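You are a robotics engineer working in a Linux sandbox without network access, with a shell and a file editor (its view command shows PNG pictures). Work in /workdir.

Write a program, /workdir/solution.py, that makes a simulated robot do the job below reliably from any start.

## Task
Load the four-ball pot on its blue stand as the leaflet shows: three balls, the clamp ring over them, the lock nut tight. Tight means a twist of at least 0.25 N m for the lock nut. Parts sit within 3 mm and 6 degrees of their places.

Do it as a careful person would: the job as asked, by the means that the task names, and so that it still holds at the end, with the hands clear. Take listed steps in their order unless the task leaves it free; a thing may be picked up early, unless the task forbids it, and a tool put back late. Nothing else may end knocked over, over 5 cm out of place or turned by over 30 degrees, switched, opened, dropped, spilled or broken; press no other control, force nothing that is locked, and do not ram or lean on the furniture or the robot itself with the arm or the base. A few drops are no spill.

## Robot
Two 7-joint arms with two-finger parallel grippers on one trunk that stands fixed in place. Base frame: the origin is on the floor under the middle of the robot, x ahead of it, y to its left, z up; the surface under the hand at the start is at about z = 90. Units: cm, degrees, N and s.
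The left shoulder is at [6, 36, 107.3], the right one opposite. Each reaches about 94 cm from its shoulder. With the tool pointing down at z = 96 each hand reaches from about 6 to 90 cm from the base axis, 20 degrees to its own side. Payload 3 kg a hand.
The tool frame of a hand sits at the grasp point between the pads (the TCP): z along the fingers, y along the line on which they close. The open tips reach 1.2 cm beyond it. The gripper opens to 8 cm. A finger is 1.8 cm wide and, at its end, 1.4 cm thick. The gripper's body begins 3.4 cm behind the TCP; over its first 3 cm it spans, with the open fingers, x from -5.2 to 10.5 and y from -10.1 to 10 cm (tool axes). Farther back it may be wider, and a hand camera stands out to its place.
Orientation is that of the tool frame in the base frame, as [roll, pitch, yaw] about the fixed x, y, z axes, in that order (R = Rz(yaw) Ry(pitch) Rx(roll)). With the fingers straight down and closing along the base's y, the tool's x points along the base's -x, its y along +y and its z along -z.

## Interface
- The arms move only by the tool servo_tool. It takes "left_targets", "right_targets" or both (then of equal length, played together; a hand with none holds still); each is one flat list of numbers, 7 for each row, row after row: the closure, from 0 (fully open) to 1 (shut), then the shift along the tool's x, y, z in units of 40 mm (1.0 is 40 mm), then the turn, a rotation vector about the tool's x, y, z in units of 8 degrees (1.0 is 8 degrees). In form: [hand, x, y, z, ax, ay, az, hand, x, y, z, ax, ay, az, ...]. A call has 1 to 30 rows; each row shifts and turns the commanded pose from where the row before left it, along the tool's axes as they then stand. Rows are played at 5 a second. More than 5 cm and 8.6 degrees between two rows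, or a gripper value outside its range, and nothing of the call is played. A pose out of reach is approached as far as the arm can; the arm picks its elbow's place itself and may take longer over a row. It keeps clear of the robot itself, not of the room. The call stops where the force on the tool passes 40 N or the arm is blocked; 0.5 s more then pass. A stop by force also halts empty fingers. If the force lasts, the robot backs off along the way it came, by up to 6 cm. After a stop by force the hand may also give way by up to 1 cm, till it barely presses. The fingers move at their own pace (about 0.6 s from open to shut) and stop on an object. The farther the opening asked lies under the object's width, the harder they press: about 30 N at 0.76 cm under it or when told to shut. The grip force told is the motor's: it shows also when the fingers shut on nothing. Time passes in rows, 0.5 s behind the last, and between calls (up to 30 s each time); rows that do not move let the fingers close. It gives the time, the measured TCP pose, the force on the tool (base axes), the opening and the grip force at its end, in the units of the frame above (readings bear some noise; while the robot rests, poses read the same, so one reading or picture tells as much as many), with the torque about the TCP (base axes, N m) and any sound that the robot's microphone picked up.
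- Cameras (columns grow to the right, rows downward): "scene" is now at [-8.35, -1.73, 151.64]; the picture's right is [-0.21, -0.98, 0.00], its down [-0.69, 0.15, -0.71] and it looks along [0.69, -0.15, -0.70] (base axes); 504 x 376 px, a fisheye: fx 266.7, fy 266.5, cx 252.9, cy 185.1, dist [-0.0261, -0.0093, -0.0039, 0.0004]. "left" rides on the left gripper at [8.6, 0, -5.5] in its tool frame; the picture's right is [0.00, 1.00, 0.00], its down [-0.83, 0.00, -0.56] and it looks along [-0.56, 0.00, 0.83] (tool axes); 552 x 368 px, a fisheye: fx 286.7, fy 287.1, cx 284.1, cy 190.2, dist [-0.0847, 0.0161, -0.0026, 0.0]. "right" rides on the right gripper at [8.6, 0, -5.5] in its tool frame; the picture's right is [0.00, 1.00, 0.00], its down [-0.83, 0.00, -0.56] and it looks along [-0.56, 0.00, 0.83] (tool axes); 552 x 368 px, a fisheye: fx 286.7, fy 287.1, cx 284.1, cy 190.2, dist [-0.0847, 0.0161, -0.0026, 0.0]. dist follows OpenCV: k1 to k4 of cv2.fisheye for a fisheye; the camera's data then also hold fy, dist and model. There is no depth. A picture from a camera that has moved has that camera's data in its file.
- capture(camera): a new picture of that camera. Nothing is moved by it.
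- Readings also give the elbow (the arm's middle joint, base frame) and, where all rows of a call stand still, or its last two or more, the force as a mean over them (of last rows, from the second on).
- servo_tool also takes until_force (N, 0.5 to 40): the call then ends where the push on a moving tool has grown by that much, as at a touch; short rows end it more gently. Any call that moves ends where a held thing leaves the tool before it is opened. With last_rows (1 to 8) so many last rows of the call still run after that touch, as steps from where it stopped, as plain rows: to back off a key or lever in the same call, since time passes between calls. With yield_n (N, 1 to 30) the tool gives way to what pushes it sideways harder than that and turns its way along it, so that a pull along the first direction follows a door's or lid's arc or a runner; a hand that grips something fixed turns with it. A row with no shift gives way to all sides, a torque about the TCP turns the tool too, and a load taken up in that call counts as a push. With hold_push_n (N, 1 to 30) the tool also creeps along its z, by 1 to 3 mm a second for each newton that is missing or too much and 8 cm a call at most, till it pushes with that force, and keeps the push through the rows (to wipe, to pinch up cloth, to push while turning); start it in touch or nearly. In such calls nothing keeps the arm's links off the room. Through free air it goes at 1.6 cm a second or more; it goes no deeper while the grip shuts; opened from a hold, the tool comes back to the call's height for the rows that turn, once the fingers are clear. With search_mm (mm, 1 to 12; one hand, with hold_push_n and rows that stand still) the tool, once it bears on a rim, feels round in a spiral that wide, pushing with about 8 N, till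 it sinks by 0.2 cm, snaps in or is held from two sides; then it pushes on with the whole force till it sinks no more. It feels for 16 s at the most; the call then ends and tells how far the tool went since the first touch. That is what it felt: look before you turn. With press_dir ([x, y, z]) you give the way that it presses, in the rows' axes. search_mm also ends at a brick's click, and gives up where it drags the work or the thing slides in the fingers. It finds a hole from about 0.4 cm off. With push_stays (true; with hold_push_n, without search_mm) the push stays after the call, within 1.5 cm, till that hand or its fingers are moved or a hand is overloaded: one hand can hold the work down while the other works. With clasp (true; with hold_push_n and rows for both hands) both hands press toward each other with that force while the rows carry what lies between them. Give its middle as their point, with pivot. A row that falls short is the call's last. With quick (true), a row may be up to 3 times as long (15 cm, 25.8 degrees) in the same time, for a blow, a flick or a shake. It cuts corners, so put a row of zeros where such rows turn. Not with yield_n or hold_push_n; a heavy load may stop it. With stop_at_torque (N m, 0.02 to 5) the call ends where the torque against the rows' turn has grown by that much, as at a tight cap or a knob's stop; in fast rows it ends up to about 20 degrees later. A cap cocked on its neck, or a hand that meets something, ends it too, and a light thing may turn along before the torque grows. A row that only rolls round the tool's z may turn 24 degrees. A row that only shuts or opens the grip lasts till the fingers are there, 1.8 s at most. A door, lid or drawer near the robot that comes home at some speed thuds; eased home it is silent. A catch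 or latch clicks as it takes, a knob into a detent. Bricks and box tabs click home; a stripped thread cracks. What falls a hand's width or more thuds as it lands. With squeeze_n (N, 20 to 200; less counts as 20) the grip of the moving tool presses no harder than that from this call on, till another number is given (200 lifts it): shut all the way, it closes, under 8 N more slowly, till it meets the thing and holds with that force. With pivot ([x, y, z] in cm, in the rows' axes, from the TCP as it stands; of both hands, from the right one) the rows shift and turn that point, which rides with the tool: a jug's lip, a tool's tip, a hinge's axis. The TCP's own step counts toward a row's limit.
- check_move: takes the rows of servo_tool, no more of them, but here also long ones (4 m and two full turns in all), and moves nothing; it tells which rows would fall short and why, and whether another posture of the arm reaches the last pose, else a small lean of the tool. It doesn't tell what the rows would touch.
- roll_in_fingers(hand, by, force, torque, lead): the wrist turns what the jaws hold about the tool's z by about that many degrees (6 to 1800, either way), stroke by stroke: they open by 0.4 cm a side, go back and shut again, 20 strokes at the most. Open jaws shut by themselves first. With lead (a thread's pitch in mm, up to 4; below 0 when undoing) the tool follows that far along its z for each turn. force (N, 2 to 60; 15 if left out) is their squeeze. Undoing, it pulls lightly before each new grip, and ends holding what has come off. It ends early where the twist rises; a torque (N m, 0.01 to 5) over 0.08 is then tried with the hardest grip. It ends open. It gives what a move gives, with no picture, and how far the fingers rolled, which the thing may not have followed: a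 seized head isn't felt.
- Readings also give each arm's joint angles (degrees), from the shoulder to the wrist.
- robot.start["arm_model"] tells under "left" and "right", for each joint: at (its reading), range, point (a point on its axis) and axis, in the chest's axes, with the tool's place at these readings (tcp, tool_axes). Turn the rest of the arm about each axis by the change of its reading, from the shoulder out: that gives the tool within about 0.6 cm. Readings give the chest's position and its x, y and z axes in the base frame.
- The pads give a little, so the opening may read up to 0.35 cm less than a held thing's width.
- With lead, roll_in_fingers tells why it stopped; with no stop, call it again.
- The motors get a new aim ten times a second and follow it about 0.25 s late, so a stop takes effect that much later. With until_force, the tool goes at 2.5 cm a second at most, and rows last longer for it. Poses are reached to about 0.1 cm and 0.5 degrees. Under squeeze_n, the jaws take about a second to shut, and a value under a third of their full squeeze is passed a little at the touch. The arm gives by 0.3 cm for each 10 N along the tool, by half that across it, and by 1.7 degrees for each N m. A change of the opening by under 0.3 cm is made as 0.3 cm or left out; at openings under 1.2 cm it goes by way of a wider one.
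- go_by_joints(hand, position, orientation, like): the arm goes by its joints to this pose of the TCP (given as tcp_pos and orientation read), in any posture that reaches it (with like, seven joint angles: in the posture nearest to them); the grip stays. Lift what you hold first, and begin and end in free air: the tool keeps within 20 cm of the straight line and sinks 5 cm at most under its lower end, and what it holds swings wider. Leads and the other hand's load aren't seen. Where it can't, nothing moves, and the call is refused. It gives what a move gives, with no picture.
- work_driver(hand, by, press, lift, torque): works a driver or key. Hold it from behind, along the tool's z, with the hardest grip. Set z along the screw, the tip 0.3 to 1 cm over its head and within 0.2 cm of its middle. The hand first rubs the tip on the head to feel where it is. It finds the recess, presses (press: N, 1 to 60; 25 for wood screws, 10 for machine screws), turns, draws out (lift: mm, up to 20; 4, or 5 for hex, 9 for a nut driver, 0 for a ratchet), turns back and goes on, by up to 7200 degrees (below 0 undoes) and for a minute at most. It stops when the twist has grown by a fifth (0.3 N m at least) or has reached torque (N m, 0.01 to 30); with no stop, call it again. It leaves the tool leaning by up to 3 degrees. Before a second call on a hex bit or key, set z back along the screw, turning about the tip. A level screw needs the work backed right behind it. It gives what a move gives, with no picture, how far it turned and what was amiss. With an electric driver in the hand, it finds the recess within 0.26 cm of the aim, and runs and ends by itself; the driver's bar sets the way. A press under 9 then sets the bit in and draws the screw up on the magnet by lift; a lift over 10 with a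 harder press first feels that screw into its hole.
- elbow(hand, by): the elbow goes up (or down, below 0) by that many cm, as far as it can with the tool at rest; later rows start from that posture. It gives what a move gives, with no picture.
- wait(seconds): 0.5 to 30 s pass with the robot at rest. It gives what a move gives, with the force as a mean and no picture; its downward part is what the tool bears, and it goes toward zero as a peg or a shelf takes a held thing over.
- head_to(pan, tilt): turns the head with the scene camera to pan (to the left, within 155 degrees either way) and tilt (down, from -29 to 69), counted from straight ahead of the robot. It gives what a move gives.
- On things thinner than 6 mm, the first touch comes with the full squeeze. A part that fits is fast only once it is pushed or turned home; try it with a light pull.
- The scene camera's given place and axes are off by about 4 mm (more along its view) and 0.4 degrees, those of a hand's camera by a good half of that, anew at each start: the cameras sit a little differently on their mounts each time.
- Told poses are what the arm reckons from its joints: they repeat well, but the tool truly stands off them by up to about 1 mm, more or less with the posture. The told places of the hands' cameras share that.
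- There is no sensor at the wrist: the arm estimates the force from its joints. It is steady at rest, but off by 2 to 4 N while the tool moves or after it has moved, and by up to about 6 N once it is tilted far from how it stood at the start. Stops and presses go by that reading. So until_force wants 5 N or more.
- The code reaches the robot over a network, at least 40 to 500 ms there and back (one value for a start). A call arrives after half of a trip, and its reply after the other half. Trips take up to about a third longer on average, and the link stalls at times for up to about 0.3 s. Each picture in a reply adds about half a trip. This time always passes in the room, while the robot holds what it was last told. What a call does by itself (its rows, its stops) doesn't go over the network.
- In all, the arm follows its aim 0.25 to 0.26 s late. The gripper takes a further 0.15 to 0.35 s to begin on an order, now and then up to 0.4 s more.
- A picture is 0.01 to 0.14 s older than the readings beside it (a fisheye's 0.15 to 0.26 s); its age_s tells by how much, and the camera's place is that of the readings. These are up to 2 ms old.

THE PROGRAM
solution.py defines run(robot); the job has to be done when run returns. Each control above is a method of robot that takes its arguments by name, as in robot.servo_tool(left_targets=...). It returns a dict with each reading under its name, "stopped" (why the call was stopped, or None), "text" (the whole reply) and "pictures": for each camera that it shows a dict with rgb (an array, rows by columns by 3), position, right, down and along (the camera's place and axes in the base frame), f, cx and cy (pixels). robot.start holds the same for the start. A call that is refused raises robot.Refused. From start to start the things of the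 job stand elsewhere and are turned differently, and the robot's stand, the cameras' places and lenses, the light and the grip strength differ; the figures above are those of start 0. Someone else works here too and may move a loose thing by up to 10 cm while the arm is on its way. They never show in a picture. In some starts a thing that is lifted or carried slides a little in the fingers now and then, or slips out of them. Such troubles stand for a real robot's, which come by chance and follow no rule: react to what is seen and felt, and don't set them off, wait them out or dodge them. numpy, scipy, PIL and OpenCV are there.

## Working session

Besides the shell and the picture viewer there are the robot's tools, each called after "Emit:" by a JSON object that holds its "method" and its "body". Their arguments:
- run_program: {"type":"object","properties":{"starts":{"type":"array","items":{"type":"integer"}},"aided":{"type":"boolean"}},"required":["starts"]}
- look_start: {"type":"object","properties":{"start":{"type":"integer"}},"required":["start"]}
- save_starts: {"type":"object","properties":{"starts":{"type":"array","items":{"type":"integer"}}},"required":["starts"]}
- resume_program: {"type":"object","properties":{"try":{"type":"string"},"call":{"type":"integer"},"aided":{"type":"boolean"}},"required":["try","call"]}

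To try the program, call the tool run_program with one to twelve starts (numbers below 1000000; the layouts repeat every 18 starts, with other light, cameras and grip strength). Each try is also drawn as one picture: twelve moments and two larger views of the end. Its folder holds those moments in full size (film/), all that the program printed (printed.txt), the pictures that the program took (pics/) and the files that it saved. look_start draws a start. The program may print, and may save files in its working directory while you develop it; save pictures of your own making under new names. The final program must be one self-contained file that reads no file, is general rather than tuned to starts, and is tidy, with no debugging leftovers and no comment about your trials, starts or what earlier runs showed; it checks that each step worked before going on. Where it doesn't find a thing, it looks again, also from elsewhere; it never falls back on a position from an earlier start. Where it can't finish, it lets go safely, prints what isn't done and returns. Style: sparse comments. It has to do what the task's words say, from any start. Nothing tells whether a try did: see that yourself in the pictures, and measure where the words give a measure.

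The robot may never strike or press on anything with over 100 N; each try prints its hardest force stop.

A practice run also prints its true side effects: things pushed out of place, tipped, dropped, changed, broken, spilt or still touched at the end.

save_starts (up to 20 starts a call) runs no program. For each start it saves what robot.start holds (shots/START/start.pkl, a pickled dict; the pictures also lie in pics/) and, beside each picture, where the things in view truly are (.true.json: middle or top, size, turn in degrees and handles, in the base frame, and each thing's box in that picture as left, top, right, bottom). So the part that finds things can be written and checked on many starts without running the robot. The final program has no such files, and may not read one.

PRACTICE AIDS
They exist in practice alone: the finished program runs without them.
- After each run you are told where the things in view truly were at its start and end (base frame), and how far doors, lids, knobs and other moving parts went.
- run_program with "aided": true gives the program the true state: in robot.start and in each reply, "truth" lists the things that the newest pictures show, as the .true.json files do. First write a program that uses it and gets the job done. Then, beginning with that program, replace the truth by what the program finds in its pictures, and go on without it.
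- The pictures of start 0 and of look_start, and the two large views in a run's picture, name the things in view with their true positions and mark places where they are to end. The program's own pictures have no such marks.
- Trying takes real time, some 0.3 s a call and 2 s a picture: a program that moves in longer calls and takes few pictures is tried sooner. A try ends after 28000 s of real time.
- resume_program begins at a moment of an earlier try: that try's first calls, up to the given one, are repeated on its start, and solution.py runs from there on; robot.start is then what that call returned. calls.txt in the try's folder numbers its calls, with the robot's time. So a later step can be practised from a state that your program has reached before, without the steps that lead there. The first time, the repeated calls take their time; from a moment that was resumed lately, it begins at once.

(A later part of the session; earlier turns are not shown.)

View /workdir/o.png

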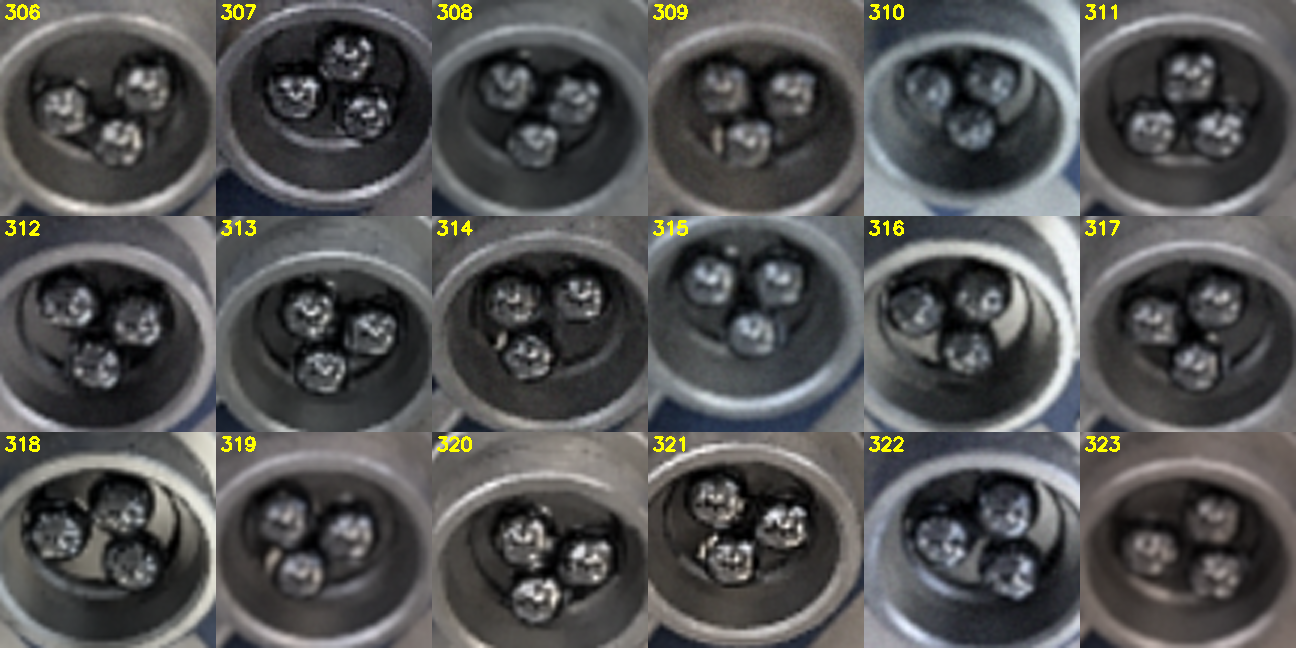

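View /workdir/o2.png

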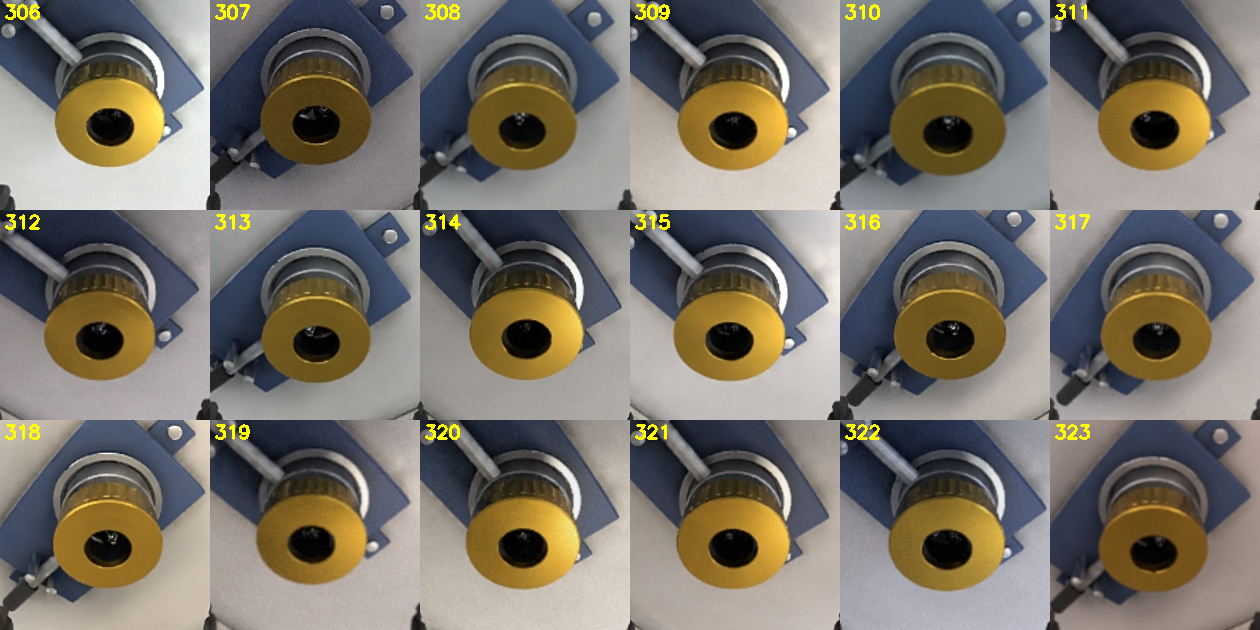

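```bash
cd /workdir && md5sum solution.py final.py && wc -l solution.py && python3 -m py_compile solution.py && echo compiled && grep -nE "open\(|pickle|np\.load|imread|imwrite|truth|hook" solution.py; grep -nE "^(import|from) " solution.py
```

```text
a32e0a5dff9711b31c41f6cdedf8fd9c  solution.py
a32e0a5dff9711b31c41f6cdedf8fd9c  final.py
1523 solution.py
compiled
6:from contextlib import suppress
7:from itertools import islice, product
9:import cv2
10:import numpy as np
11:from scipy import ndimage
12:from scipy.optimize import least_squares
13:from scipy.spatial.transform import Rotation
```

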